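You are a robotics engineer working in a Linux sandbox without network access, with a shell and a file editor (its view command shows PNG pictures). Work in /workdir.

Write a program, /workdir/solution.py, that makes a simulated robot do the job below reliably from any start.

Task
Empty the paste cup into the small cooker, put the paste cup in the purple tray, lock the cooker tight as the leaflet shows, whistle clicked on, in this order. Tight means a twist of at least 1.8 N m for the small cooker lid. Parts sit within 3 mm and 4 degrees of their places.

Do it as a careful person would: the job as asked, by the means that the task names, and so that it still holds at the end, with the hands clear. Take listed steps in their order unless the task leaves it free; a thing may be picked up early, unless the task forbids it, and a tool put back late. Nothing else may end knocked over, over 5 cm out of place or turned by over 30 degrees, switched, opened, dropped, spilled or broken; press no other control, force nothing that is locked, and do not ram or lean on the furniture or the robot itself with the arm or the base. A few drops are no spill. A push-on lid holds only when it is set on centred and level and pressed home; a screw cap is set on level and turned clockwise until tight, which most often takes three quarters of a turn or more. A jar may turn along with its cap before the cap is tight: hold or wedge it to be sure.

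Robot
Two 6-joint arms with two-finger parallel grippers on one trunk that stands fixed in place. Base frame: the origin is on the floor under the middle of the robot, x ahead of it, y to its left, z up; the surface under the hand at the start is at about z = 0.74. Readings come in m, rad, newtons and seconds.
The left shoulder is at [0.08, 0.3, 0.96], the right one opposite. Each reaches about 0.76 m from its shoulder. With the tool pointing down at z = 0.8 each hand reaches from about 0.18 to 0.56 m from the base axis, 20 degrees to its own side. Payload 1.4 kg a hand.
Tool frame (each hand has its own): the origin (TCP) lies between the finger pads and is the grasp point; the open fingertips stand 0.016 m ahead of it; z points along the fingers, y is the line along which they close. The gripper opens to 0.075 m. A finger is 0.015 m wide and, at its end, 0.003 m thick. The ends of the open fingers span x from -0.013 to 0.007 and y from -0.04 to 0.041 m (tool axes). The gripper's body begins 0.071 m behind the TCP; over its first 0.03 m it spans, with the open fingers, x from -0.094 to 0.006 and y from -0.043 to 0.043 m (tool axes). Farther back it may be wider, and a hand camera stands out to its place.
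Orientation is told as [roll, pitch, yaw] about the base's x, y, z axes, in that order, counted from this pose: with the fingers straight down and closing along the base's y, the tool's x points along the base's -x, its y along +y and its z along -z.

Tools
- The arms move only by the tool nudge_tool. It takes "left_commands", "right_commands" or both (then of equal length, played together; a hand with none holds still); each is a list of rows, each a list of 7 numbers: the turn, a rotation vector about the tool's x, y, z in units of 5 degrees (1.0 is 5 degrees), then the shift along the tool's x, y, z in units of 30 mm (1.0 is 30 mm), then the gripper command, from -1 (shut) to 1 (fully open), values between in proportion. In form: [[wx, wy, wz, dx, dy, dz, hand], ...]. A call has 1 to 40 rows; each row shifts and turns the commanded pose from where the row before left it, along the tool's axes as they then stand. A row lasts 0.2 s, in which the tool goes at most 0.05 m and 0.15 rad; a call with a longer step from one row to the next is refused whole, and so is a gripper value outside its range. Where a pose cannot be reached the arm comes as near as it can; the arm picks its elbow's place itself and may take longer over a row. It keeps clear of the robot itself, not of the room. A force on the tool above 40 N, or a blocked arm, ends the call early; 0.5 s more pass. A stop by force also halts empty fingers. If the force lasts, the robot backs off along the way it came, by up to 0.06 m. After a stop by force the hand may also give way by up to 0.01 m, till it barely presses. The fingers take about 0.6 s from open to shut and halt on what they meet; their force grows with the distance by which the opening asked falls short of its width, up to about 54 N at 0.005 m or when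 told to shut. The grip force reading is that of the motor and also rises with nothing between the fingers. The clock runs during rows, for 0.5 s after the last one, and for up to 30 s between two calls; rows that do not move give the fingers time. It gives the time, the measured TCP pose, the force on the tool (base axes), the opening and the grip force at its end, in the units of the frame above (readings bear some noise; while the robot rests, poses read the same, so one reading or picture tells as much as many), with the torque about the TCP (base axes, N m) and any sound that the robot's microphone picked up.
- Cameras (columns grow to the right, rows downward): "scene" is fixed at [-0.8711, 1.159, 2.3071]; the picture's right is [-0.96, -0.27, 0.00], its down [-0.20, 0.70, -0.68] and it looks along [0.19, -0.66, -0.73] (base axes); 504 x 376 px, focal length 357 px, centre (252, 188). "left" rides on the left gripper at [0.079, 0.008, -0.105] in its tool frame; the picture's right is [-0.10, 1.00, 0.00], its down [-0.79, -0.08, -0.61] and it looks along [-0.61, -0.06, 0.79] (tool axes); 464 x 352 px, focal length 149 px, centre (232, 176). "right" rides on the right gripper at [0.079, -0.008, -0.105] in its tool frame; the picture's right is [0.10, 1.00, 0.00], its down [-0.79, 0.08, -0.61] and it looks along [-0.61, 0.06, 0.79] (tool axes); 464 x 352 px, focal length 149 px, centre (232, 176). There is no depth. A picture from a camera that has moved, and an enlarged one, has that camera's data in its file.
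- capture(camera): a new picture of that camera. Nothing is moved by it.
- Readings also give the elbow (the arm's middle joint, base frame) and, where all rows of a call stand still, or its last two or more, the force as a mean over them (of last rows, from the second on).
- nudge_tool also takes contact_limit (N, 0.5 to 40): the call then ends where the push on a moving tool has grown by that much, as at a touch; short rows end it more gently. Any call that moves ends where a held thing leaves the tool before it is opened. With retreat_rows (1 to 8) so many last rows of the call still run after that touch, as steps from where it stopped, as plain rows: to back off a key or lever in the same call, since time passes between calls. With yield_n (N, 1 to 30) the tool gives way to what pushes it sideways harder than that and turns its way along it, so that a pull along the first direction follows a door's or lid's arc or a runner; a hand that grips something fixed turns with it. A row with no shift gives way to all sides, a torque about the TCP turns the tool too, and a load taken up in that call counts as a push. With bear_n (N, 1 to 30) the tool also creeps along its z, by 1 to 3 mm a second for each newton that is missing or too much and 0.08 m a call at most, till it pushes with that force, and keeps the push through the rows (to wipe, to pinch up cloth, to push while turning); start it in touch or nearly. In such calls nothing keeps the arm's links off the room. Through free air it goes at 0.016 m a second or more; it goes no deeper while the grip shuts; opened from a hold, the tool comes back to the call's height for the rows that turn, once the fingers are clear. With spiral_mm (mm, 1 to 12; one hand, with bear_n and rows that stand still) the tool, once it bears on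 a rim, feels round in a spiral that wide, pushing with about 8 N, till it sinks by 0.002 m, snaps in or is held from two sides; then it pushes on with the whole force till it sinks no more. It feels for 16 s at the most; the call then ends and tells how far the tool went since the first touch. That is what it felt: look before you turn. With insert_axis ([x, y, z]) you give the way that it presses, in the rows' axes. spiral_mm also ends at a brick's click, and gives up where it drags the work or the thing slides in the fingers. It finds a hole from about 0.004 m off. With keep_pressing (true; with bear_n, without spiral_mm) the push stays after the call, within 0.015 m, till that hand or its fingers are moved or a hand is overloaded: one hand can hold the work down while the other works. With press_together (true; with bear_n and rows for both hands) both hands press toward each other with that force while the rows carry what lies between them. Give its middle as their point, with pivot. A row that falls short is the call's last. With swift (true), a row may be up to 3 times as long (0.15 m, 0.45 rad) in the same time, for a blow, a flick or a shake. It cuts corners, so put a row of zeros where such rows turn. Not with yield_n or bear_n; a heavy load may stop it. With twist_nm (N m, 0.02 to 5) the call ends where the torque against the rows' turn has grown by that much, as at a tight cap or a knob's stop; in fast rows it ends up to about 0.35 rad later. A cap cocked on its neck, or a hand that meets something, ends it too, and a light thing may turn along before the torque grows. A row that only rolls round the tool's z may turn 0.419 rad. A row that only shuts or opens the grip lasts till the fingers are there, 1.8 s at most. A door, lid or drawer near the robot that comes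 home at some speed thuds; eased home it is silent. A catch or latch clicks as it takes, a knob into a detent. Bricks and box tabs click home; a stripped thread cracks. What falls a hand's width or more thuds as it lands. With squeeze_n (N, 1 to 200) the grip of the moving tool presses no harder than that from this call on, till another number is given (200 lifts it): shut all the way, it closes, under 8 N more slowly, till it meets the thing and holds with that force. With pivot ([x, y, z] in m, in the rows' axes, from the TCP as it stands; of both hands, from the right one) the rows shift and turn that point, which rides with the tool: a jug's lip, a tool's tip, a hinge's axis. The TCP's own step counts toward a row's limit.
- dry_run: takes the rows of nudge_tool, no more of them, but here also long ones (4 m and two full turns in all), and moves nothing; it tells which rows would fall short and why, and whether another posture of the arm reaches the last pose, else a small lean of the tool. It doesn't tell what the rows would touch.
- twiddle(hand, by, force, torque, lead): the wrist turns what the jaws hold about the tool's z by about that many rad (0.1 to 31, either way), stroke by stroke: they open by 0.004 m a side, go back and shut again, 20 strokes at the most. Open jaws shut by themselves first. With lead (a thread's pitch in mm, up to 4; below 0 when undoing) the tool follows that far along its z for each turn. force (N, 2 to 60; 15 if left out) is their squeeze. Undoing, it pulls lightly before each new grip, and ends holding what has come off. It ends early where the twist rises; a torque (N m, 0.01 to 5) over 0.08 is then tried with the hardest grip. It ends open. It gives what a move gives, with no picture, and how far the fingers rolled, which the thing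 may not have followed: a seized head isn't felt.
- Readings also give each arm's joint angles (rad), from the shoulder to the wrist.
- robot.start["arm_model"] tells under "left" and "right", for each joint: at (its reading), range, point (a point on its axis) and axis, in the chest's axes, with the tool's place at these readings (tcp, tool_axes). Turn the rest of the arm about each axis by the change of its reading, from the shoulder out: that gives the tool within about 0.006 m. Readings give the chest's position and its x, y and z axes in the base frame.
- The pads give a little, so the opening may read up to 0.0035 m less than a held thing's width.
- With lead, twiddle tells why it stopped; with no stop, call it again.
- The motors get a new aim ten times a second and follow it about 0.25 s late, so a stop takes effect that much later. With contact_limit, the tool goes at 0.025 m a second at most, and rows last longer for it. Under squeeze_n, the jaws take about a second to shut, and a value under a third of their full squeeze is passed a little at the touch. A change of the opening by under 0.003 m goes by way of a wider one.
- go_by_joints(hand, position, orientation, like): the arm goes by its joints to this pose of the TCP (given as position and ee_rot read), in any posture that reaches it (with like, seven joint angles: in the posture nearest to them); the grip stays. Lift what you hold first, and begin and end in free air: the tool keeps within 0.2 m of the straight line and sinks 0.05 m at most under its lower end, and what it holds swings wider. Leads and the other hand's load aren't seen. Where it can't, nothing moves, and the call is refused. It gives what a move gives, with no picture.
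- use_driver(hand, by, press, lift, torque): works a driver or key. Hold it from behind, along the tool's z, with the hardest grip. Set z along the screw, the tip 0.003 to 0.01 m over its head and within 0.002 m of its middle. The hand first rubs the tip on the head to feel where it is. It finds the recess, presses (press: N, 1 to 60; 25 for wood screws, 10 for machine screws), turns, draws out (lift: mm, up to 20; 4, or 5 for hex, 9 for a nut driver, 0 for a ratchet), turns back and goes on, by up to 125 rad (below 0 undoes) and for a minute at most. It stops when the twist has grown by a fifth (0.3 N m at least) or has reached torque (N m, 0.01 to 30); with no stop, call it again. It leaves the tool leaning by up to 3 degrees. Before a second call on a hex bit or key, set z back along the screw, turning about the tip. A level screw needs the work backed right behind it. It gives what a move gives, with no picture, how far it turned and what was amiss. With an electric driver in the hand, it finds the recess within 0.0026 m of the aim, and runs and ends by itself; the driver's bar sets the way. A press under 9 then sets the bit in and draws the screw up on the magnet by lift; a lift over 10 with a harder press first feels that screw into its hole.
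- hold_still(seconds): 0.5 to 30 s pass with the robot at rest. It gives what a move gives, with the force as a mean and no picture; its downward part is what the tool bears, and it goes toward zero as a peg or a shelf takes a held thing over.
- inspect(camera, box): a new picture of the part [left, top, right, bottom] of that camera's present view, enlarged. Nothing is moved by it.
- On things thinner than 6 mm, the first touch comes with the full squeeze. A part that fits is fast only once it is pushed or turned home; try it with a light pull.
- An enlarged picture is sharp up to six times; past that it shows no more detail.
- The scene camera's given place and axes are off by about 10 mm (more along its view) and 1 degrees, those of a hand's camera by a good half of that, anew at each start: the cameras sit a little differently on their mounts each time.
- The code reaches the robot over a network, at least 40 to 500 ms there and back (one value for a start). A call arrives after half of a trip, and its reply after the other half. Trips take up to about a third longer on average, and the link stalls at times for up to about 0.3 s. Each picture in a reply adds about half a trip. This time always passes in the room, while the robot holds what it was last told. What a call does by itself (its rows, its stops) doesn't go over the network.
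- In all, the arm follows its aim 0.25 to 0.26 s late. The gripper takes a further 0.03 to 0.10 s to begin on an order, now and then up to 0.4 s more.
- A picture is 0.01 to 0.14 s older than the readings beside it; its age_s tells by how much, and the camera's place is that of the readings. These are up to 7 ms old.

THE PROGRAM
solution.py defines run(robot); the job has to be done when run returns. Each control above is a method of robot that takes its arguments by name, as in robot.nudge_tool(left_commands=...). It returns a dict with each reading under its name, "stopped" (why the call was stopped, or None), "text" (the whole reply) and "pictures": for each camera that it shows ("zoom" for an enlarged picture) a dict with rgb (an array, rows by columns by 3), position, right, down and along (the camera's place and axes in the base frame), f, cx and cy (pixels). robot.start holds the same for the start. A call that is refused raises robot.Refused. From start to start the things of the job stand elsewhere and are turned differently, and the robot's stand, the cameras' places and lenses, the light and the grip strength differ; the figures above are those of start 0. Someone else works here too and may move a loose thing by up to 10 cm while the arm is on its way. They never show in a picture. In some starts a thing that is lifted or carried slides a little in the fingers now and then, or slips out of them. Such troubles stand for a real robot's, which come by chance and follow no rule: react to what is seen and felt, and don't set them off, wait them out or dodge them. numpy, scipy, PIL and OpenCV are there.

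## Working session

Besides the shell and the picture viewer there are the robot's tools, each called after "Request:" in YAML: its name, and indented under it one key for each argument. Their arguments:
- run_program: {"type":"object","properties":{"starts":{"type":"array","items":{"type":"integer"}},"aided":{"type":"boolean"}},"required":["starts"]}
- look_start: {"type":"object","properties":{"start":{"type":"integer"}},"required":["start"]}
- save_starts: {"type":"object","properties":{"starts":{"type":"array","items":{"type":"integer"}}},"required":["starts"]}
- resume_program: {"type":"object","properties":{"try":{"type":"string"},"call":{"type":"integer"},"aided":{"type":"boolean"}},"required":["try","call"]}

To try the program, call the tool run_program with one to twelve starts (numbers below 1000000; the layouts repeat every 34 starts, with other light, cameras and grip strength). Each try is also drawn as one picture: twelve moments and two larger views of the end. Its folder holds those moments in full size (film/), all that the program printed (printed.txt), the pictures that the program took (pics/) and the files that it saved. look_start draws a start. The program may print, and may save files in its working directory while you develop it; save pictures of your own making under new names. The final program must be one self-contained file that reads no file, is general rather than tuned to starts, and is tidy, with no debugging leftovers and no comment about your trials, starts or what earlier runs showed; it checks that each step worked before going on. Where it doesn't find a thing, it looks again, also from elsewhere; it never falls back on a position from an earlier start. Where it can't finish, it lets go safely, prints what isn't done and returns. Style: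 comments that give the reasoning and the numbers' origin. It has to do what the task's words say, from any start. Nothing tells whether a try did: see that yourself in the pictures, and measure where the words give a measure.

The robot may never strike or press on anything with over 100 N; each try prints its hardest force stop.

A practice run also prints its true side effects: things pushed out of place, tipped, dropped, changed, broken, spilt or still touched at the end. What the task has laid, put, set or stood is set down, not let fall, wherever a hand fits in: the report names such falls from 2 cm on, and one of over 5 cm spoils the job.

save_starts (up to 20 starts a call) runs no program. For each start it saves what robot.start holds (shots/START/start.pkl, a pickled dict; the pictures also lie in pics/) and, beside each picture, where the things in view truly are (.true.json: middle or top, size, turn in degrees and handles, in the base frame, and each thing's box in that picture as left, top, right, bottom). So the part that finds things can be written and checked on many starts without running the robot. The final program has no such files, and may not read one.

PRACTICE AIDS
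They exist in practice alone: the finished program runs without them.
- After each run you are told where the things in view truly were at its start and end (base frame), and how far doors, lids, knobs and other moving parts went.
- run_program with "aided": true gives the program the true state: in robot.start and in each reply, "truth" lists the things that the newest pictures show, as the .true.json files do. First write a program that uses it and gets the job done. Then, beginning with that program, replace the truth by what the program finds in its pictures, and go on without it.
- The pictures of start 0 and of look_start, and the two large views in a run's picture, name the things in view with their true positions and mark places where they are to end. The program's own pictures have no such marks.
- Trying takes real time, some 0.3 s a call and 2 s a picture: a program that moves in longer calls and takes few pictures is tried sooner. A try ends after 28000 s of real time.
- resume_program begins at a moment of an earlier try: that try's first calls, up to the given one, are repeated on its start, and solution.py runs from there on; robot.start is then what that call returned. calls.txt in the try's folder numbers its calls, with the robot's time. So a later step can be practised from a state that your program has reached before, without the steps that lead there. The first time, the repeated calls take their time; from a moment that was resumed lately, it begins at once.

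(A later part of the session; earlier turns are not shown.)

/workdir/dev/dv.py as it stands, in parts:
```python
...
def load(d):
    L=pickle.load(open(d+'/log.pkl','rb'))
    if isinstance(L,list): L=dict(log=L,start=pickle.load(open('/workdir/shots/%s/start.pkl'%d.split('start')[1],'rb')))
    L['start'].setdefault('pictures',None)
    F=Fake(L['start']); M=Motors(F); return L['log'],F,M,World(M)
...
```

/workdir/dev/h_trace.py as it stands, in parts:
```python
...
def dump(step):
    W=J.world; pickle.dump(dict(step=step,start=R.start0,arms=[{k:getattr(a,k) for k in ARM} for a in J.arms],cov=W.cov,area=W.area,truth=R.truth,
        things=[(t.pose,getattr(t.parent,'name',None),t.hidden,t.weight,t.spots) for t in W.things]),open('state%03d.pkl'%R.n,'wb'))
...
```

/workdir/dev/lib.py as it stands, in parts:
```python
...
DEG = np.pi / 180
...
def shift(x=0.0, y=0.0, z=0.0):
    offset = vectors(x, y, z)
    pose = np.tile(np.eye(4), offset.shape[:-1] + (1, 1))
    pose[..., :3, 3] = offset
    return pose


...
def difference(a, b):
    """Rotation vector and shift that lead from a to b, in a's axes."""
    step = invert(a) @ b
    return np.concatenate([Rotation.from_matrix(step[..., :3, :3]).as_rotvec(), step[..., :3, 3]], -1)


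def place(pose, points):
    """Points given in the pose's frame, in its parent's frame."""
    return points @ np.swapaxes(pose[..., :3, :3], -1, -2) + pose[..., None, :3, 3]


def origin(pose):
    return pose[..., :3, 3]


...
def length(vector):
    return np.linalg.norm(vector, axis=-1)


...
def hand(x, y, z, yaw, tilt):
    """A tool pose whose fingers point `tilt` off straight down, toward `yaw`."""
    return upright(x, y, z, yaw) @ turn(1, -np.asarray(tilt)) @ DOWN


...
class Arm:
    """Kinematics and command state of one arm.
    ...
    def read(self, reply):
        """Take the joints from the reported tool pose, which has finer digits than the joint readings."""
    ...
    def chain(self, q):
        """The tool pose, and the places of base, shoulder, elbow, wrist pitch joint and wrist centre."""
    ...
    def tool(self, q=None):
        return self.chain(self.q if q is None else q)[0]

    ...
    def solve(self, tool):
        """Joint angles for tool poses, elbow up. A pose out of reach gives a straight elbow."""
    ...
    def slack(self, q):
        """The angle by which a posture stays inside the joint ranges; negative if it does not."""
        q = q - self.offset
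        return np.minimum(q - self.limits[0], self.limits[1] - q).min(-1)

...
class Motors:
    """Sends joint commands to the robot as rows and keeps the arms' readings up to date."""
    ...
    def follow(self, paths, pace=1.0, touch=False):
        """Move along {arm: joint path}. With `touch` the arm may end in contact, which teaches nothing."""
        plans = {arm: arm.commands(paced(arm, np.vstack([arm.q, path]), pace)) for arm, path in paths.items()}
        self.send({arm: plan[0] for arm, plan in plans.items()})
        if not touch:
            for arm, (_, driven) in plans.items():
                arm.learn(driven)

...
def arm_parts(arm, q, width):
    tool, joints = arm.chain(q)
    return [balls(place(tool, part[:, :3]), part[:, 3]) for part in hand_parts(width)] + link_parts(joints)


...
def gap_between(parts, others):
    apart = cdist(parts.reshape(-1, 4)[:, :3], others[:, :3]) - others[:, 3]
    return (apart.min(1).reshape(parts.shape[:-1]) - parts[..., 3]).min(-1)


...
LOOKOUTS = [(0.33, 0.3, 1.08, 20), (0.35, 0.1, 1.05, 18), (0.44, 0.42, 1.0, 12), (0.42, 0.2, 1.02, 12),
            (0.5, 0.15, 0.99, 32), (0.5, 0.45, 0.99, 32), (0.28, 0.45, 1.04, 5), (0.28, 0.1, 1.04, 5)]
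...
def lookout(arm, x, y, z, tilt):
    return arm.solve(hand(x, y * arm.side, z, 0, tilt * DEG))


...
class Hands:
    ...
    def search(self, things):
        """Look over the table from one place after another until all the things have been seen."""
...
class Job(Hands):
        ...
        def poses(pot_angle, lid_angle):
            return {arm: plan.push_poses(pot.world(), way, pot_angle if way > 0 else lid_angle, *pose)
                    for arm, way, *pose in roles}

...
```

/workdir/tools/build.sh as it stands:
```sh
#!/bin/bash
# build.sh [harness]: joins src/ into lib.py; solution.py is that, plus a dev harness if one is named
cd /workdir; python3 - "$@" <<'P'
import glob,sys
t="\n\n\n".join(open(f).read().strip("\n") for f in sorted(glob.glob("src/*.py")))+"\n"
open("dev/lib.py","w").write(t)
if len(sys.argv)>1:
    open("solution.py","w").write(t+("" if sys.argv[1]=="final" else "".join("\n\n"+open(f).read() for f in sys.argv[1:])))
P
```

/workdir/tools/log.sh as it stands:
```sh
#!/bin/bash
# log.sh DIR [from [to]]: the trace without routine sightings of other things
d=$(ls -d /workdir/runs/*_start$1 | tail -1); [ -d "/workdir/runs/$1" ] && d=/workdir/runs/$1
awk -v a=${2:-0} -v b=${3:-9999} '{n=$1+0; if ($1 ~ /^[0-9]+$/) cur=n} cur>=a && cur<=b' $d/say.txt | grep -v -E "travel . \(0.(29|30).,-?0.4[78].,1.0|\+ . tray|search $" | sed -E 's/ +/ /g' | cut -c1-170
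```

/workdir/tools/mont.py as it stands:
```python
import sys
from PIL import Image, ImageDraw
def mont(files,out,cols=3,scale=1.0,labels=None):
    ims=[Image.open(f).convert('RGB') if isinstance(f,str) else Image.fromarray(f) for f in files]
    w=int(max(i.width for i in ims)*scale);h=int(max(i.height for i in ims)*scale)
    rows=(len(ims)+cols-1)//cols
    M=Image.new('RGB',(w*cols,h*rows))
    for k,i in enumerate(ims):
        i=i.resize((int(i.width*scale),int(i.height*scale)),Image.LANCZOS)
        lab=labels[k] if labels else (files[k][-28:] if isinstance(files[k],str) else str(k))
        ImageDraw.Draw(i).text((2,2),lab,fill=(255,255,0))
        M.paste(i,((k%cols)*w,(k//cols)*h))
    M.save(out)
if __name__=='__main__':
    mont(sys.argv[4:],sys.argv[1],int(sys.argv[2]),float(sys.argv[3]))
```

```bash
cd /workdir && sed -n 84,92p runs/026_start0/calls.txt | cut -c1-250; for s in 2 4; do echo == $s; n=$(grep -n " set_lid" runs/026_start$s/say.txt | head -1 | cut -d: -f2 | awk '{print $1}'); tools/log.sh 026_start$s $((n+13)) $((n+42)) 2>/dev/null | grep -v -E "\+ . (cup|whistle|gasket)"; done
```

```text
84 198.1 s nudge_tool
85 199.8 s nudge_tool
86 200.0 s inspect
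87 203.5 s nudge_tool
88 205.2 s nudge_tool
89 207.7 s nudge_tool
90 207.8 s inspect
91 211.6 s nudge_tool
92 216.3 s nudge_tool
== 2
 77 213.3 MISS r lid s0.4 at(0.5550,-0.1842,0.8874)y-172.3 l1.9 err(-2.2,4.3,3.4)y1.7 0.42/0.32 0.35/0.70 !2
 78 218.6 straight r to(0.453,-0.195,0.886) miss(3.0,-0.1,2.8) rot(0.2,-0.6,0.1)
 79 220.0 adjust(0.00,0.00,0.00,0.56,0.30,0.00) lid rel(2.9,0.3,119.7) l1.2 y36.2
 79 220.0 settled (-0.4,-0.6,0.2)
 80 220.0 + l pot s0.4 at(0.5548,-0.1823,0.7398)y150.6 l0.2 err(-0.9,2.7,-0.2)y0.6 0.62/0.56 0.89/0.93 !3
 80 220.0 + l lid s0.7 at(0.5570,-0.1842,0.8593)y-173.6 l1.3 err(-1.3,4.3,5.3)y1.4 0.89/0.54 0.92/0.82 !2
 81 220.0 + r pot s0.4 at(0.5544,-0.1825,0.7398)y150.9 l0.2 err(-1.4,2.5,-0.2)y0.9 0.73/0.30 0.98/1.16 !7
 81 220.0 + r lid s0.4 at(0.5543,-0.1800,0.8591)y-172.5 l4.9 err(-4.0,8.5,5.1)y2.5 0.44/0.36 0.56/0.64 !3
 82 224.7 straight r to(0.456,-0.196,0.884) miss(1.4,0.4,0.8) rot(-0.1,-0.5,0.3)
 83 226.0 adjust(0.00,0.00,0.00,0.31,0.00,0.00) lid rel(4.4,0.9,119.9) l1.9 y36.2
 84 227.4 adjust(0.00,0.00,0.00,0.28,0.00,0.00) lid rel(4.1,0.8,119.6) l1.8 y36.2
 85 228.7 adjust(0.00,0.00,0.00,0.23,0.00,0.00) lid rel(2.8,0.4,118.6) l1.5 y36.2
 85 228.7 settled (-0.2,-0.5,0.1)
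 86 228.7 + l pot s0.4 at(0.5546,-0.1824,0.7398)y150.7 l0.2 err(-1.2,2.6,-0.2)y0.7 0.47/0.29 0.80/0.93 !1
 86 228.7 + l lid s0.7 at(0.5584,-0.1854,0.8588)y-173.7 l4.7 err(-0.8,2.1,16.8)y1.3 0.81/0.49 0.95/0.84 !18
 87 228.7 + r pot s0.3 at(0.5551,-0.1828,0.7398)y150.9 l0.2 err(-0.7,2.2,-0.2)y0.9 0.71/0.39 0.91/1.16 !6
 87 228.7 + r lid s0.4 at(0.5588,-0.1860,0.8589)y-173.6 l4.3 err(-0.5,1.5,16.9)y1.4 0.75/0.28 0.44/0.86 !2
 88 233.2 straight r to(0.456,-0.195,0.885) miss(-2.1,0.4,0.5) rot(-0.0,0.0,-0.1)
 89 234.6 adjust(0.00,0.00,0.00,-0.50,-0.28,0.00) lid rel(4.9,-0.1,120.1) l1.8 y36.4
 90 235.9 adjust(0.00,0.00,0.00,0.34,0.31,0.00) lid rel(2.4,0.9,119.3) l1.3 y36.6
 90 235.9 settled (-1.0,0.2,0.2)
 91 235.9 + l pot s0.4 at(0.5552,-0.1827,0.7398)y150.7 l0.2 err(-0.6,2.3,-0.2)y0.7 0.50/0.22 0.76/0.97 !1
 91 235.9 + l lid s0.7 at(0.5580,-0.1803,0.8591)y-172.6 l1.5 err(-1.2,3.2,5.1)y1.4 0.81/0.51 0.97/0.83 !3
 92 235.9 + r pot s0.4 at(0.5553,-0.1834,0.7398)y150.8 l0.2 err(-0.5,1.6,-0.2)y0.8 0.69/0.49 0.95/1.12 !6
 92 235.9 + r lid s0.4 at(0.5589,-0.1798,0.8616)y-172.5 l2.5 err(-0.3,3.6,7.6)y1.5 0.50/0.38 0.74/0.75 !0
 93 239.8 adjust(0.00,0.00,0.00,0.13,-0.66,0.00) lid rel(4.1,2.0,122.2) l2.6 y36.6
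 94 241.1 adjust(0.00,0.00,0.00,0.13,-0.26,0.00) lid rel(4.7,0.4,122.5) l2.9 y36.4
 94 241.1 settled (1.0,-0.6,0.7)
 95 241.1 + l pot s0.4 at(0.5555,-0.1832,0.7398)y150.7 l0.2 err(-0.2,1.8,-0.2)y0.7 0.63/0.42 0.66/0.98 !1
 95 241.1 + l lid s0.7 at(0.5591,-0.1821,0.8608)y-172.7 l1.9 err(-1.1,2.4,7.8)y1.3 0.84/0.53 0.95/0.85 !8
 96 241.1 + r pot s0.4 at(0.5559,-0.1841,0.7398)y150.9 l0.2 err(0.1,0.9,-0.2)y0.9 0.73/0.48 0.95/1.14 !3
 96 241.1 + r lid s0.4 at(0.5592,-0.1826,0.8618)y-172.9 l2.6 err(-0.9,2.8,8.8)y1.1 0.77/0.40 0.74/0.70 !3
 97 246.2 sink 28.0 lid rel(-0.8,1.4,99.4) l0.1 y36.3 F(-2.0,-0.6,-0.3) lead(-0.1,1.9,0.0,0.3,-0.1,-0.0) 
 98 248.2 lean -1.0 lid rel(-2.6,2.0,96.1) l0.6 y36.2 F(0.7,0.9,2.5) 
 99 248.2 + l lid s0.7 at(0.5546,-0.1832,0.8374)y-172.8 l0.3 err(-2.6,2.2,-0.6)y1.2 0.80/0.52 0.95/0.84 !7
 99 248.2 MISS l pot s0.3 at(0.5557,-0.1841,0.7398)y150.9 l0.2 err(-0.0,0.9,-0.2)y0.9 
 99 248.2 SEATED True lid (1.8,-0.1) up -0.4 tilt 0.3 yaw 36.3
100 252.4 release lid pot
101 254.2 jaws r 70 -> 70.2 lid rel(-5.5,-0.8,94.9) l1.7 y29.0
102 256.9 straight r to(0.448,-0.183,0.947) miss(-4.5,-2.7,1.8) rot(0.1,0.6,-0.5)
103 256.9 + l lid s0.9 at(0.5544,-0.1824,0.8377)y179.2 l0.2 err(-2.1,3.8,-0.3)y1.2 0.77/0.64 0.96/0.89 !0
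103 256.9 MISS l pot s0.3 at(0.5557,-0.1841,0.7398)y150.9 l0.2 err(-0.0,0.9,-0.2)y0.9 
103 256.9 tighten
103 256.9 SEATED True lid (2.4,-0.8) up -0.1 tilt 0.1 yaw 28.3
105 265.0 travel l (0.418,-0.041,0.869) t57 miss(-0.1,0.1,0.2,-0.7,0.5,-0.6)
106 265.0 MISS l lid s0.6 at(0.5544,-0.1824,0.8377)y179.2 l0.2 err(-2.1,3.8,-0.3)y1.2 0.43/0.20 0.60/0.12 !7
106 265.0 MISS l pot s0.3 at(0.5557,-0.1841,0.7398)y150.9 l0.2 err(-0.0,0.9,-0.2)y0.9 
106 265.0 TROUBLE the cooker is not where it was
106 265.0 recover 
== 4
 84 191.9 straight r to(0.406,-0.143,0.887) miss(0.9,0.5,0.4) rot(-0.1,-0.1,0.3)
 85 192.9 adjust(0.00,0.00,0.00,0.20,0.00,0.00) lid rel(1.9,0.8,116.4) l1.2 y36.2
 85 192.9 settled (-0.6,-0.3,-0.2)
 86 192.9 + l pot s0.4 at(0.5073,-0.1329,0.7399)y149.8 l0.1 err(1.5,1.1,-0.1)y-0.2 0.61/0.39 1.00/1.10 !1
 86 192.9 + l lid s0.7 at(0.5096,-0.1329,0.8570)y-174.1 l1.1 err(0.4,1.6,1.0)y-0.1 0.84/0.61 0.85/0.65 !1
 87 192.9 + r pot s0.4 at(0.5069,-0.1328,0.7399)y150.0 l0.1 err(1.2,1.2,-0.1)y0.0 0.74/0.46 1.00/1.16 !7
 87 192.9 + r lid s0.4 at(0.5101,-0.1322,0.8584)y-174.1 l0.7 err(1.9,2.3,2.4)y-0.1 0.59/0.25 0.64/0.78 !5
 88 196.5 sink 24.6 lid rel(1.1,-0.3,100.3) l1.6 y36.0 F(-1.6,0.0,-1.6) lead(0.0,2.0,-0.1,0.7,0.0,0.1) 
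 89 198.1 lean -1.0 lid rel(-0.2,-1.2,94.3) l2.4 y36.0 F(-0.5,-0.1,2.2) 
 90 198.1 + l lid s0.7 at(0.5078,-0.1345,0.8363)y-174.2 l0.4 err(0.6,-0.0,-1.7)y-0.2 0.83/0.62 0.94/0.67 !9
 90 198.1 + l pot s0.3 at(0.5071,-0.1327,0.7398)y150.0 l0.1 err(0.3,2.3,-0.2)y0.0 0.88/0.18 0.92/1.09 !1
 90 198.1 SEATED True lid (-1.4,1.3) up -1.4 tilt 0.4 yaw 35.8
 91 201.7 release lid pot
 92 203.1 jaws r 70 -> 69.7 lid rel(-1.8,-4.2,95.5) l1.2 y26.1
 93 205.5 straight r to(0.403,-0.130,0.948) miss(-2.7,-1.8,2.3) rot(0.3,0.4,-0.0)
 94 205.5 + l lid s0.9 at(0.5079,-0.1346,0.8370)y176.5 l0.2 err(1.5,1.7,-1.0)y0.5 0.81/0.68 0.96/0.76 !1
 94 205.5 + l pot s0.3 at(0.5071,-0.1334,0.7398)y149.1 l0.1 err(0.8,2.4,-0.2)y0.1 0.65/0.35 0.90/1.09 !10
 94 205.5 tighten
 94 205.5 SEATED True lid (-1.3,1.0) up -1.0 tilt 0.1 yaw 26.5
 96 212.6 travel l (0.370,0.017,0.865) t57 miss(0.1,0.4,0.6,-0.0,0.5,-0.3)
 97 212.6 MISS l lid s0.6 at(0.5079,-0.1350,0.8369)y175.7 l0.3 err(1.6,1.3,-1.1)y-0.3 0.97/0.15 0.73/0.08 !1
 97 212.6 MISS l pot s0.3 at(0.5071,-0.1334,0.7398)y149.1 l0.1 err(0.8,2.4,-0.2)y0.1 0.27/0.13 0.52/0.42 !1
 97 212.6 TROUBLE the cooker is not where it was
 97 212.6 recover 
 99 221.6 travel r (0.329,-0.303,1.080) t20 miss(-0.5,-0.3,0.2,0.0,-0.0,-0.0)
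100 221.6 + r lid s0.8 at(0.5076,-0.1354,0.8367)y175.9 l0.3 err(1.2,0.9,-1.3)y-0.1 0.86/0.55 0.75/0.72 !1
100 221.6 tighten
100 221.6 SEATED True lid (-1.3,1.3) up -1.1 tilt 0.2 yaw 26.7
101 228.4 travel l (0.373,0.013,0.871) t57 miss(-0.0,0.1,-0.2,-0.3,0.1,-0.2)
102 228.4 MISS l lid s0.7 at(0.5075,-0.1355,0.8367)y175.9 l0.3 err(1.2,0.8,-1.3)y-0.1 0.58/0.15 0.67/0.07 !3
102 228.4 MISS l pot s0.3 at(0.5068,-0.1336,0.7398)y149.2 l0.1 err(0.5,2.2,-0.2)y0.2 0.17/0.11 0.48/0.67 !2
102 228.4 TROUBLE the cooker is not where it was
102 228.4 recover 
105 239.6 travel r (0.328,-0.300,1.081) t20 miss(0.2,-0.4,0.0,0.3,-0.2,0.2)
106 239.6 + r lid s0.8 at(0.5075,-0.1355,0.8367)y176.0 l0.4 err(1.2,0.8,-1.3)y-0.0 0.90/0.55 0.71/0.72 !1
106 239.6 tighten
106 239.6 SEATED True lid (-1.5,1.3) up -1.2 tilt 0.3 yaw 26.8
107 246.4 travel l (0.369,0.016,0.871) t58 miss(0.2,-0.4,0.8,0.1,0.0,0.2)
108 246.4 MISS l lid s0.7 at(0.5076,-0.1356,0.8367)y176.0 l0.4 err(1.2,0.8,-1.3)y-0.0 0.84/0.17 0.62/0.08 !7
108 246.4 MISS l pot s0.3 at(0.5068,-0.1336,0.7398)y149.2 l0.1 err(0.5,2.2,-0.2)y0.2 0.26/0.17 0.57/0.70 !0
108 246.4 TROUBLE the cooker is not where it was
108 246.4 recover 
111 257.3 travel r (0.328,-0.300,1.081) t20 miss(0.0,-0.5,0.2,0.2,-0.2,0.3)
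112 257.3 + r lid s0.8 at(0.5074,-0.1355,0.8366)y176.0 l0.4 err(1.1,0.8,-1.4)y0.0 0.87/0.56 0.73/0.72 !1
112 257.3 tighten
112 257.3 SEATED True lid (-1.4,1.3) up -1.2 tilt 0.4 yaw 26.8
113 264.0 travel l (0.373,0.012,0.871) t58 miss(0.0,0.2,-0.3,-0.1,-0.0,0.1)
```

```bash
cd /workdir && r=runs/026_start0; python3 tools/mont.py tmp/m.png 3 0.55 $r/v137.jpg $r/v141.jpg $r/v144.jpg $r/v143.jpg $r/v167.jpg $r/v178.jpg $r/v097.jpg $r/v103.jpg $r/v105.jpg
```

```text
(no output)
```

View /workdir/tmp/m.png

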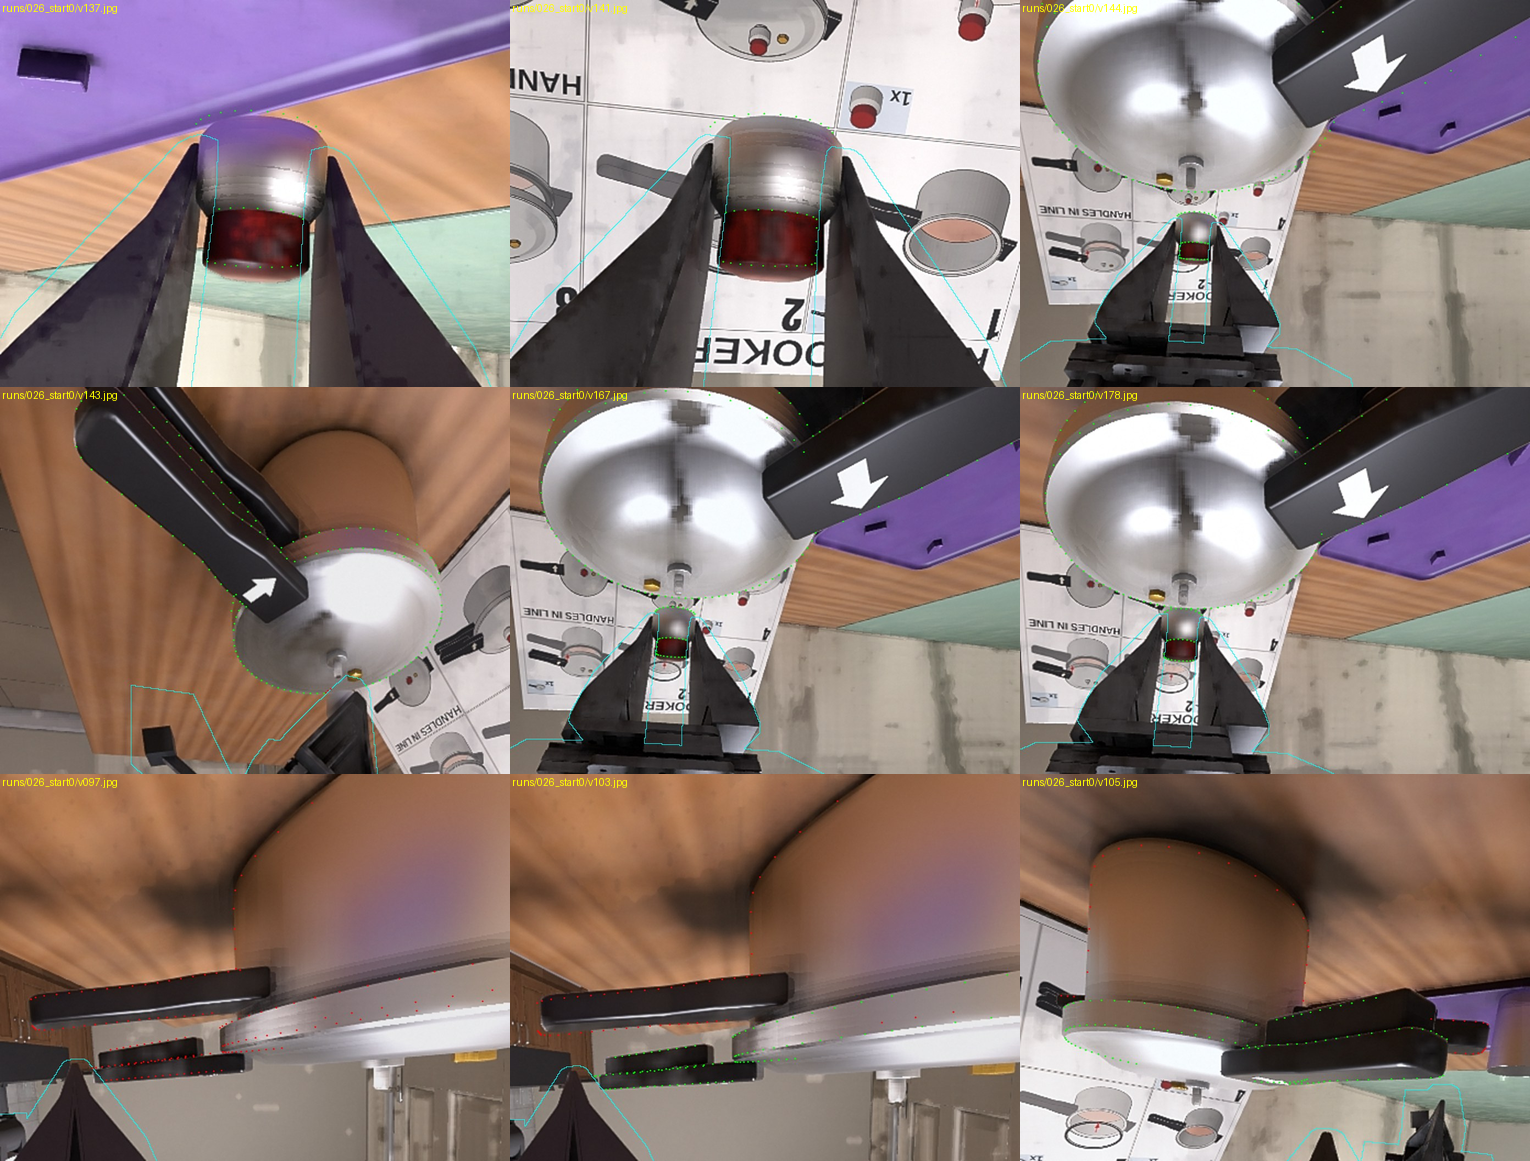

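```bash
cd /workdir && tools/log.sh 026_start0 218 240 2>/dev/null | grep -E "sink|lean|whistle|heard"; echo ==5; n=$(grep -n " set_lid" runs/026_start5/say.txt | head -1 | cut -d: -f2 | awk '{print $1}'); tools/log.sh 026_start5 $((n+10)) 400 2>/dev/null | grep -E "TROUBLE|SEATED|sink|lean|push|jaws|MISS . (lid|whistle) s0.[3-9]|r whistle|TEXT|pick|^[0-9]+ [0-9.]+ (tighten|set_lid|click)" | cut -c1-150 | head -120
```

```text
218 453.0 MISS l whistle s0.1 at(0.5564,-0.1845,0.8986) l1.4 err(4.4,2.5,0.6) 
219 453.0 + r whistle s0.6 at(0.5559,-0.1835,0.8983) l2.2 err(3.9,3.5,0.3) 0.93/0.53 !0
220 456.7 sink 27.5 whistle rel(0.1,-0.2,48.7) l1.1 F(-4.7,0.1,3.8) lead(0.1,2.9,0.1,0.0,-0.0,-0.1) 
221 458.4 lean -2.0 whistle rel(0.2,-0.2,48.0) l1.0 F(-4.8,-0.8,7.3) 
222 460.1 lean -4.0 whistle rel(0.3,-0.5,47.4) l1.0 F(-5.4,-0.9,9.6) 
 TEXT heard: snap
223 461.8 lean -6.0 whistle rel(2.8,-0.2,34.1) l0.9 F(1.6,-0.4,6.9) heard: snap
223 461.8 release whistle lid
224 463.4 jaws r 55 -> 54.7 whistle rel(-1.2,-4.5,31.1) l1.9
226 465.9 + l whistle s0.9 at(0.5580,-0.1872,0.8731) l3.6 err(4.0,-0.2,-0.9) 0.85/0.77 !4
==5
 81 186.3 SEATED True gasket (0.1,-2.6) up 2.6 tilt 0.8 yaw 150.2
 89 196.0 sink 23.8 lid rel(2.2,0.1,108.1) l1.8 y37.1 F(-3.7,-3.4,2.4) lead(0.4,3.3,-0.2,0.6,-0.7,-0.0) 
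 90 197.6 lean -1.0 lid rel(0.8,0.6,103.4) l2.6 y37.1 F(-1.9,-1.2,5.9) 
 91 197.6 SEATED False lid (-3.6,2.4) up 12.2 tilt 2.5 yaw 37.5
 91 197.6 TROUBLE the lid has not dropped into its seat
100 221.7 SEATED True gasket (0.3,-2.8) up 2.4 tilt 0.7 yaw 150.2
106 227.0 MISS r lid s0.4 at(0.5135,-0.1365,0.8604)y-143.6 l2.4 err(-10.0,-5.3,5.4)y0.4 0.60/0.54 0.15/0.75 !0
110 231.4 MISS r lid s0.4 at(0.5174,-0.1405,0.8580)y-146.8 l1.2 err(-7.4,-5.5,5.0)y-0.8 0.64/0.40 0.27/0.82 !0
121 245.0 sink 28.4 lid rel(-0.3,0.4,98.8) l1.8 y36.3 F(-3.0,-1.5,-1.3) lead(0.1,2.1,-0.3,0.6,-0.2,-0.0) 
122 246.6 lean -1.0 lid rel(-2.1,-0.4,92.4) l2.6 y36.4 F(-1.0,-1.0,0.8) 
123 246.6 SEATED True lid (-0.7,1.8) up -2.9 tilt 0.8 yaw 36.8
125 251.5 jaws r 70 -> 69.6 lid rel(0.3,-2.3,96.2) l1.0 y30.9
127 253.9 tighten
127 253.9 SEATED True lid (-1.3,1.2) up -1.2 tilt 0.5 yaw 29.6
130 260.8 MISS l lid s0.6 at(0.5142,-0.1405,0.8369)y-152.5 l0.8 err(-4.5,-7.8,-1.1)y-1.5 0.61/0.16 0.81/0.08 !5
130 260.8 TROUBLE the cooker is not where it was
134 270.0 + r whistle s0.9 at(0.5807,0.2754,0.7439) l0.1 err(-1.3,-8.6,-0.1) 0.85/0.29 !3
134 270.0 tighten
134 270.0 SEATED True lid (-0.5,0.2) up -0.2 tilt 0.1 yaw 29.9
141 286.4 push l tip(194,-14,79) tw-0.46 F(-1,2,1) r tip(162,114,124) tw-0.24 F(-1,1,-0)
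142 287.8 push l tip(194,-14,79) tw-0.51 F(-1,3,-0) r tip(163,113,125) tw-0.04 F(-0,0,0)
143 289.2 push l tip(194,-14,80) tw-0.60 F(-0,3,-0) r tip(164,110,127) tw0.25 F(1,-1,0)
144 290.6 push l tip(194,-13,80) tw-0.81 F(-1,4,-0) r tip(167,106,126) tw0.54 F(1,-2,0)
145 291.9 push l tip(194,-13,80) tw-0.78 F(-1,4,-1) r tip(174,100,124) tw0.91 F(2,-4,-0)
146 293.3 push l tip(194,-13,80) tw-1.08 F(-1,6,-1) r tip(180,93,124) tw0.99 F(2,-4,-1)
147 294.7 push l tip(194,-13,80) tw-1.11 F(-1,6,-1) r tip(183,85,125) tw1.12 F(3,-5,-0)
148 296.1 push l tip(194,-12,80) tw-1.27 F(-1,7,-1) r tip(187,76,126) tw1.26 F(3,-5,-2)
149 297.5 push l tip(194,-12,81) tw-1.30 F(-1,7,-2) r tip(191,67,127) tw1.43 F(4,-6,-2)
150 298.9 push l tip(194,-11,81) tw-1.45 F(-1,8,-2) r tip(194,57,129) tw1.64 F(5,-7,-4)
151 300.3 push l tip(194,-11,81) tw-1.75 F(-1,9,-2) r tip(198,46,130) tw1.70 F(5,-7,-4)
152 301.7 push l tip(195,-11,81) tw-1.82 F(-0,9,-2) r tip(199,36,130) tw1.81 F(4,-8,-4)
153 303.1 push l tip(195,-10,82) tw-1.86 F(-1,10,-2) r tip(203,24,133) tw1.80 F(4,-8,-4)
158 313.6 TROUBLE the lid is not tight
162 325.5 + r whistle s0.9 at(0.5807,0.2750,0.7438) l0.1 err(-1.3,-9.0,-0.2) 0.96/0.23 !0
162 325.5 tighten
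162 325.5 SEATED True lid (0.1,0.1) up 0.3 tilt 0.1 yaw 1.5
170 343.8 push l tip(193,-11,81) tw-0.00 F(0,0,-0) r tip(193,28,126) tw0.47 F(-0,-3,-0)
171 345.2 push l tip(193,-10,82) tw-0.54 F(0,3,1) r tip(194,25,127) tw0.98 F(0,-5,0)
172 346.6 push l tip(193,-10,82) tw-0.96 F(-1,5,1) r tip(194,23,127) tw1.68 F(-2,-9,3)
173 347.9 push l tip(193,-10,82) tw-1.12 F(-0,6,1) r tip(194,20,127) tw1.77 F(-1,-9,2)
174 349.3 push l tip(193,-10,82) tw-1.24 F(-1,7,1) r tip(194,18,127) tw1.74 F(-0,-9,1)
175 350.7 push l tip(193,-10,83) tw-1.64 F(-1,9,2) r tip(194,16,127) tw2.29 F(-0,-11,2)
176 352.1 push l tip(193,-10,83) tw-2.13 F(-1,11,3) r tip(194,15,128) tw2.64 F(-1,-13,3)
177 353.5 push l tip(193,-10,83) tw-2.30 F(-1,12,3) r tip(194,14,128) tw2.89 F(-1,-15,3)
178 354.9 push l tip(194,-10,83) tw-2.51 F(-1,13,3) r tip(194,14,128) tw3.07 F(-1,-15,2)
179 356.3 push l tip(194,-10,83) tw-2.79 F(-1,15,3) r tip(194,13,128) tw3.43 F(-1,-17,3)
180 357.7 push l tip(194,-11,83) tw-2.99 F(-1,16,4) r tip(195,12,127) tw3.62 F(-1,-18,3)
181 359.1 push l tip(194,-11,82) tw-3.14 F(-1,17,4) r tip(195,12,128) tw3.75 F(-1,-19,2)
186 369.8 click_whistle
186 369.8 pick left whistle 
188 374.3 MISS l lid s0.6 at(0.5094,-0.1399,0.8380)y177.3 l0.3 err(-8.1,-5.7,1.0)y-0.7 0.74/0.16 0.91/0.05 !2
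192 381.5 jaws l 0 -> 26.4
198 398.0 lower whistle goal:lid right
204 404.9 MISS r whistle s0.0 at(0.5086,-0.1400,0.8978) l1.0 err(-0.4,-9.0,2.8) 
207 407.4 MISS r whistle s0.0 at(0.5100,-0.1402,0.8955) l0.6 err(-4.0,-9.2,-0.5) 
209 410.7 sink 24.6 whistle rel(-1.5,0.1,46.5) l1.1 F(-3.2,1.3,1.8) lead(0.0,2.7,-0.2,0.2,0.1,-0.1) 
210 412.3 lean -2.0 whistle rel(-1.6,0.1,45.7) l1.2 F(-1.8,2.6,4.6) 
211 413.9 lean -4.0 whistle rel(-1.9,0.4,44.8) l1.4 F(-4.0,3.6,6.6) 
212 415.6 lean -6.0 whistle rel(-2.2,0.4,44.3) l1.5 F(-1.5,2.2,10.0) 
213 417.1 lean -8.0 whistle rel(-2.5,0.4,43.5) l1.6 F(-1.8,2.2,10.5) 
213 417.1 TROUBLE the whistle has not clicked on
 TEXT left joints allow a turn about the tool's z of: [2.094, -2.094]
 TEXT heard: thud
 TEXT stopped in row 34 (left hand): the held thing left the tool; the commanded pose is now the measured one
216 431.7 TROUBLE the arm was stopped: stopped in row 34 (left hand): the held thing left the tool; the commanded pose is now the measured one
246 479.7 click_whistle
246 479.7 pick left whistle 
250 489.6 MISS l whistle s0.9 at(0.2702,0.6729,0.7400) l0.0 err(3.2,-13.1,5.0) 0.33/0.41 !0
250 489.6 TROUBLE the whistle is not where it was
281 541.8 click_whistle
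281 541.8 pick left whistle 
283 548.1 MISS l whistle s0.9 at(0.2743,0.6734,0.7400) l0.0 err(7.3,-12.6,5.0) 0.30/0.42 !0
283 548.1 TROUBLE the whistle is not where it was
313 598.0 click_whistle
313 598.0 pick left whistle 
315 604.3 MISS l whistle s0.9 at(0.2742,0.6722,0.7400) l0.0 err(7.2,-13.8,5.0) 0.29/0.40 !0
315 604.3 TROUBLE the whistle is not where it was
345 654.3 click_whistle
345 654.3 pick left whistle 
347 660.3 MISS l whistle s0.9 at(0.2748,0.6728,0.7400) l0.1 err(7.8,-13.2,5.0) 0.37/0.42 !0
347 660.3 TROUBLE the whistle is not where it was
```

```bash
cd /workdir && cat > tmp/g1.py <<'E'
import sys,pickle; sys.path.insert(0,'dev')
from lib import *
np.set_printoptions(precision=1,suppress=True,linewidth=200)
for s,ns in ((0,(83,86,90,95)),(2,(96,99,103)),(4,(87,90,94))):
    L=pickle.load(open('runs/026_start%d/log.pkl'%s,'rb')); arms=[Arm(L['start'],n) for n in ('left','right')]
    for e in L['log']:
        if e['n'] in ns:
            for a in arms: a.read(e['r'])
            P=[arm_parts(a,a.q,a.width) for a in arms]
            G=np.array([[gap_between(p,q) for q in P[1]] for p in P[0]]); i,j=np.unravel_index(G.argmin(),G.shape)
            print(s,e['n'],'L',arms[0].q/DEG,'R',arms[1].q/DEG,'slack %.1f %.1f'%(arms[0].slack(arms[0].q)/DEG,arms[1].slack(arms[1].q)/DEG),'gap %.3f'%G.min(),i,j, e['r']['right_joint angles'])
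print(arms[1].limits/DEG)
E
python3 tmp/g1.py
```

```text
0 83 L [-41.4 -42.5  17.1 -11.3 -14.3  19.1] R [ 15.  -67.1  84.5 -38.9  -2.1   7. ] slack 2.1 50.6 gap 0.042 0 7 [0.264, 0.401, 0.0, 1.714, 0.653, 1.609, 0.122]
0 86 L [-41.5 -42.5  17.3 -11.4 -14.2  19.1] R [ 15.1 -63.9  84.6 -39.2  -2.3   6.9] slack 2.3 50.9 gap 0.041 0 7 [0.264, 0.456, 0.0, 1.717, 0.646, 1.611, 0.12]
0 90 L [-41.5 -42.3  17.  -11.1 -14.3  19.2] R [ 11.9 -68.1  72.2 -21.    2.4  -7.8] slack 2.0 32.7 gap 0.045 0 2 [0.208, 0.384, 0.0, 1.497, 0.965, 1.527, -0.138]
0 95 L [ 36.1 -90.7  69.3  -0.4  -0.5  -1.3] R [  0.5 -94.6  71.4   3.   -1.5   0.4] slack 12.2 8.7 gap 0.530 5 5 [0.009, -0.08, 0.0, 1.487, 1.384, 1.595, 0.005]
2 96 L [-40.5 -45.8  23.8 -12.1 -18.7  22.4] R [ 14.6 -67.9  85.7 -40.8  -2.5   8.3] slack 8.8 52.6 gap 0.054 0 7 [0.257, 0.387, 0.0, 1.735, 0.62, 1.614, 0.143]
2 99 L [-40.5 -46.   24.2 -12.5 -18.7  22.4] R [ 14.6 -64.9  85.8 -41.   -1.9   8.5] slack 9.2 52.7 gap 0.053 0 7 [0.255, 0.44, 0.0, 1.735, 0.618, 1.604, 0.147]
2 103 L [-40.5 -45.6  23.6 -12.1 -18.8  22.4] R [ 16.7 -67.9  70.8 -20.3  -5.1  16.8] slack 8.6 32.1 gap 0.025 0 2 [0.291, 0.387, 0.0, 1.475, 0.976, 1.66, 0.291]
4 87 L [-34.5 -47.   24.2  -0.3 -28.6  44.1] R [ 24.5 -71.8  90.9 -38.7  -4.5  15.6] slack 9.2 50.4 gap 0.054 0 2 [0.428, 0.316, 0.0, 1.827, 0.654, 1.649, 0.272]
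4 90 L [-34.6 -47.   24.1  -0.2 -28.6  44.1] R [ 24.5 -68.7  91.  -39.3  -4.5  15.4] slack 9.1 51.0 gap 0.061 1 2 [0.426, 0.372, 0.0, 1.827, 0.646, 1.649, 0.269]
4 94 L [-34.6 -46.9  24.   -0.2 -28.6  44. ] R [ 26.8 -70.9  74.5 -17.9  -7.8  27.2] slack 9.0 29.6 gap 0.029 0 2 [0.468, 0.333, 0.0, 1.541, 1.018, 1.705, 0.473]
[[-148.  -178.    15.  -164.3  -88.  -118. ]
 [ 173.    28.   161.3   11.7   88.   118. ]]
```

```bash
cd /workdir && cat > dev/h_probe.py <<'E'
import pickle
def run(robot):
    M=Motors(robot); L,Rr=M.arms; rng=np.random.default_rng(1); out=[]
    M.follow({a: np.linspace(a.q, lookout(a,*LOOKOUTS[0]),20) for a in M.arms})
    def rows(poses):
        s=difference(poses[:-1],poses[1:]); return np.c_[s[:,:3]/(5*DEG),s[:,3:]/0.03,np.ones(len(s))].tolist()
    def gp(qa,qb): return gap_between(np.vstack(arm_parts(L,qa,.075)),np.vstack(arm_parts(Rr,qb,.075)))
    n=0
    while n<260:
        c=np.array([rng.uniform(.35,.55),rng.uniform(-.12,.12),rng.uniform(.9,1.02)])
        def rnd(a,c):
            return hand(*c,rng.uniform(-80,80)*DEG-a.side*40*DEG,rng.uniform(5,60)*DEG)
        TL=rnd(L,c+rng.normal(size=3)*.05+[0,.03,0]); TR=rnd(Rr,c+rng.normal(size=3)*.05)
        way=shift(y=-np.linspace(.22,0,30))@TR; qL=L.solve(TL); qR=Rr.solve(way)
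        if L.slack(qL)<5*DEG or Rr.slack(qR).min()<5*DEG: continue
        g=np.array([gp(qL,q) for q in qR])
        if g[0]<.1 or g[-1]>0.0: continue
        pl=np.array([L.tool(L.command)]*6+list(L.tool(np.linspace(L.command,qL,6)[1:]))+[TL]*29)
        pr=np.array(list(Rr.tool(np.linspace(Rr.command,qR[0],6)))+[way[0]]*5+list(way[1:]))
        try: r=robot.dry_run(left_commands=rows(pl),right_commands=rows(pr))
        except robot.Refused as e: print('refused',e); n+=1; continue
        out.append((qL,qR,g,r['text'])); n+=1
        if n<4: print((g*1e3).round(), r['text'][:900])
    pickle.dump((robot.start['arm_model'],out),open('probe.pkl','wb'))
E
tools/build.sh dev/h_probe.py
```

```text
(no output)
```

Request:
run_program:
  starts: [0]
  aided: true

```text
start 0: the program ran to its end; ended at 103 s after 261 calls; force stops 0; side effects: none; picture: runs/027_start0/film.png
truly, at the start (base frame, m): paste cup middle [0.437, -0.315, 0.776], turned -90.0 degrees; small cooker middle [0.509, -0.157, 0.794], turned 150.0 degrees; kanji tray top [0.491, 0.119, 0.744], turned -93.0 degrees; gasket middle [0.546, 0.115, 0.757], turned -93.0 degrees; small cooker lid middle [0.468, -0.527, 0.765], turned -145.0 degrees; red-topped whistle middle [0.41, 0.184, 0.759], turned 87.0 degrees; purple tray middle [0.491, 0.119, 0.747], turned -93.0 degrees; leaflet middle [0.787, -0.185, 0.873], turned -90.0 degrees
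truly, at the end (base frame, m): paste cup middle [0.437, -0.315, 0.776], turned -90.0 degrees; small cooker middle [0.509, -0.157, 0.794], turned 150.0 degrees; kanji tray top [0.491, 0.119, 0.744], turned -93.0 degrees; gasket middle [0.546, 0.115, 0.757], turned -93.0 degrees; small cooker lid middle [0.468, -0.527, 0.765], turned -145.0 degrees; red-topped whistle middle [0.41, 0.184, 0.759], turned 87.0 degrees; purple tray middle [0.491, 0.119, 0.747], turned -93.0 degrees
[151. 144. 137. 129. 122. 115. 108. 101.  94.  87.  80.  73.  66.  59.
  52.  45.  38.  32.  26.  20.  16.  12.   6.   0.  -3.  -2.   2.  -0.
  -1.  -6.] right hand would fall short: row 36, 37, 38, 39 (row 36: the arm would meet the other arm; short by 0.01 m and 0.0 rad; another posture of the arm reaches the last pose)
[164. 157. 150. 143. 136. 129. 122. 114. 107. 100.  93.  85.  78.  71.
  64.  57.  50.  44.  36.  29.  22.  15.   8.   2.  -4.  -9. -15. -14.
 -17. -22.] right hand would fall short: row 35, 36, 37, 38, 39 (row 35: the arm would meet the other arm; short by 0.011 m and 0.0 rad; another posture of the arm reaches the last pose)
[183. 175. 168. 160. 152. 145. 137. 130. 122. 114. 107.  99.  92.  84.
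  77.  69.  62.  54.  47.  39.  32.  24.  17.  10.   3.  -4.  -8.  -7.
  -4.  -2.] right hand would fall short: row 35, 36, 37, 38, 39 (row 35: the arm would meet the other arm; short by 0.01 m and 0.0 rad; another posture of the arm reaches the last pose)
```

```bash
cd /workdir && cat > tmp/g2.py <<'E'
import sys,pickle,re; sys.path.insert(0,'dev')
from lib import *
np.set_printoptions(precision=0,suppress=True,linewidth=200)
L=pickle.load(open('runs/026_start0/log.pkl','rb')); A,B=[Arm(L['start'],n) for n in ('left','right')]
_,out=pickle.load(open('runs/027_start0/probe.pkl','rb')); res=[]
names='f f body motor cam upper fore wrist'.split()
import collections; T=collections.Counter(); by=collections.defaultdict(list)
for qL,qR,g,t in out:
    m=re.search(r'right hand would fall short: row (\d+).*?\(row \d+: ([^;]*); short by ([\d.]+) m',t)
    if not m: T['none '+t[:60]]+=1; by['none'].append(g.min()*1e3); continue
    T[m[2]]+=1; k=int(m[1])-10
    if k<0 or 'other arm' not in m[2]: continue
    k=k-float(m[3])/0.0076; i=int(np.clip(k,0,28)); q=qR[i]+(qR[i+1]-qR[i])*(k-i)
    P=arm_parts(A,qL,.075),arm_parts(B,q,.075)
    G=np.array([[gap_between(p,r) for r in P[1]] for p in P[0]]); a,b=np.unravel_index(G.argmin(),G.shape)
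    by[tuple(sorted((names[a],names[b])))].append(G.min()*1e3); res.append((qL,q))
print(T)
for k,v in by.items(): print(k,len(v),np.percentile(v,[0,10,50,90,100]))
pickle.dump(res,open('tmp/bound.pkl','wb'))
E
python3 tmp/g2.py
```

```text
Counter({'the arm would meet the other arm': 193, 'none every row is in reach': 67})
('body', 'f') 82 [-13. -11.   4.  40.  60.]
('body', 'body') 69 [-28. -23. -11.  20.  45.]
none 67 [-31. -25. -13.  -4.  -0.]
('body', 'wrist') 13 [-1.  0. 14. 27. 36.]
('f', 'f') 5 [ 6.  6. 26. 52. 62.]
('cam', 'f') 6 [-12. -11.  -2.  42.  48.]
('f', 'wrist') 8 [19. 22. 29. 44. 58.]
('body', 'fore') 1 [11. 11. 11. 11. 11.]
('cam', 'cam') 2 [11. 12. 16. 19. 20.]
('body', 'cam') 3 [-14. -12.  -5.  -0.   1.]
('f', 'motor') 2 [-15. -14. -10.  -7.  -6.]
('body', 'motor') 2 [-34. -32. -22. -12. -10.]
```

```bash
cd /workdir && cat > tmp/g3.py <<'E'
import sys,pickle,re; sys.path.insert(0,'dev')
from lib import *
np.set_printoptions(precision=0,suppress=True,linewidth=200)
L=pickle.load(open('runs/026_start0/log.pkl','rb')); A,B=[Arm(L['start'],n) for n in ('left','right')]
res=pickle.load(open('tmp/bound.pkl','rb')); print(A.links*1e3,A.wrist_to_tool*1e3)
def segs(a,q):
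    T,J=a.chain(q); s=np.linspace(0,1,25)[:,None]
    return [J[2]+(J[3]-J[2])*s,J[3]+(J[4]-J[3])*s,J[4]+(origin(T)-J[4])*s,origin(T@a.mount)[None]]
D=np.array([[[cdist(x,y).min() for y in segs(B,r)] for x in segs(A,l)] for l,r in res])*1e3
n='fore wrist tool cam'.split()
for i in range(4):
    for j in range(4): print(n[i],n[j],np.percentile(D[:,i,j],[0,5,25,50,75,95,100]))
print(np.percentile(D[:,:3,:3].min((1,2)),[0,5,25,50,75,95,100]))
E
python3 tmp/g3.py
```

```text
[ 20. 264. 252.  74.] [ 44.  -0. 166.]
fore fore [137. 148. 163. 180. 212. 246. 290.]
fore wrist [119. 139. 152. 168. 193. 227. 279.]
fore tool [101. 133. 156. 173. 197. 252. 291.]
fore cam [143. 183. 238. 272. 304. 362. 407.]
wrist fore [125. 140. 152. 167. 187. 238. 271.]
wrist wrist [113. 123. 132. 140. 166. 202. 243.]
wrist tool [ 86. 112. 126. 135. 151. 194. 227.]
wrist cam [ 83. 141. 195. 227. 254. 303. 343.]
tool fore [122. 139. 157. 173. 194. 258. 319.]
tool wrist [102. 117. 126. 134. 149. 197. 258.]
tool tool [ 21.  49.  88. 115. 129. 152. 164.]
tool cam [ 19.  92. 151. 180. 207. 235. 254.]
cam fore [144. 187. 244. 273. 301. 357. 410.]
cam wrist [ 87. 141. 198. 225. 246. 303. 351.]
cam tool [ 70.  96. 148. 177. 208. 240. 267.]
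cam cam [ 85. 125. 166. 228. 264. 316. 355.]
[ 21.  49.  88. 115. 129. 152. 164.]
```

```bash
cd /workdir && cat > tmp/g4.py <<'E'
import sys,pickle,re; sys.path.insert(0,'dev')
from lib import *
from scipy.optimize import least_squares
np.set_printoptions(precision=0,suppress=True,linewidth=200)
L=pickle.load(open('runs/026_start0/log.pkl','rb')); A,B=[Arm(L['start'],n) for n in ('left','right')]
res=pickle.load(open('tmp/bound.pkl','rb')); _,out=pickle.load(open('runs/027_start0/probe.pkl','rb'))
free=[(qL,q) for qL,qR,g,t in out if 'every' in t for q in qR[[17,21,25,29]]]
def prep(r):
    return [a.chain(np.array([x[i] for x in r])) for i,a in enumerate((A,B))]
Pb,Pf=prep(res),prep(free)
def gaps(p,P):
    S=p[:-2].reshape(-1,4); Z=[]
    for (T,J),sg in zip(P,(1,-1)):
        c=np.concatenate([place(T,S[:,:3]*[1,sg,1]),J[:,3:5],(J[:,2:3]*.25+.75*J[:,3:4])],1); Z.append(c)
    r=np.r_[S[:,3],p[-2],p[-2],p[-1]]
    return (length(Z[0][:,:,None]-Z[1][:,None])-r[:,None]-r).min((1,2))
rng=np.random.default_rng(0)
for k in (1,2,3,4,5):
    best=None
    for t in range(14):
        p=np.r_[np.c_[rng.uniform(-.06,.06,k),rng.normal(size=k)*.01,rng.uniform(-.16,0,k),rng.uniform(.03,.06,k)].ravel(),.05,.05]
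        s=least_squares(lambda p:np.r_[gaps(p,Pb),.5*np.minimum(gaps(p,Pf),0)],p,loss='soft_l1',f_scale=.003,max_nfev=40)
        if best is None or s.cost<best.cost: best=s
    print(k,'cost',best.cost*1e3,np.percentile(gaps(best.x,Pb)*1e3,[0,5,25,50,75,95,100]),np.percentile(gaps(best.x,Pf)*1e3,[0,5,25]));print(best.x[:-2].reshape(-1,4)*1e3,best.x[-2:]*1e3)
E
OMP_NUM_THREADS=1 timeout 500 python3 tmp/g4.py
```

```text
1 cost 5.252185376812698 [-27. -15.  -7.   0.   8.  35.  48.] [-30.  -5.  11.]
[[-63. -44. -42.  14.]] [67. 39.]
2 cost 4.090211192844758 [-24. -13.  -5.   0.   7.  34.  48.] [-25.  -5.  10.]
[[-67. -36. -43.  13.]
 [ 56. -80. -33.  16.]] [66. 41.]
3 cost 3.6989413140389082 [-35. -13.  -5.   1.   6.  21.  39.] [-28.  -7.  11.]
[[ 110.   12.   26.  -40.]
 [ -55. -153.  -20.  -18.]
 [ -67.  -30.  -47.   13.]] [67. 69.]
4 cost 3.6560870770327063 [-22. -13.  -4.   0.   6.  28.  46.] [-28.  -5.  10.]
[[ -77.   32.  -79.   15.]
 [ -69.  -40.  -40.   11.]
 [  48.  -80.  -33.   14.]
 [  23.   32. -127.    8.]] [66. 38.]
5 cost 3.459908766104294 [-22. -13.  -4.  -0.   6.  27.  45.] [-26.  -4.  10.]
[[-84.  36. -89.  11.]
 [ 34. -32. -81.   4.]
 [-68. -39. -41.  11.]
 [ 36.   5. -17.   5.]
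 [ 51. -87. -29.  12.]] [66. 40.]
```

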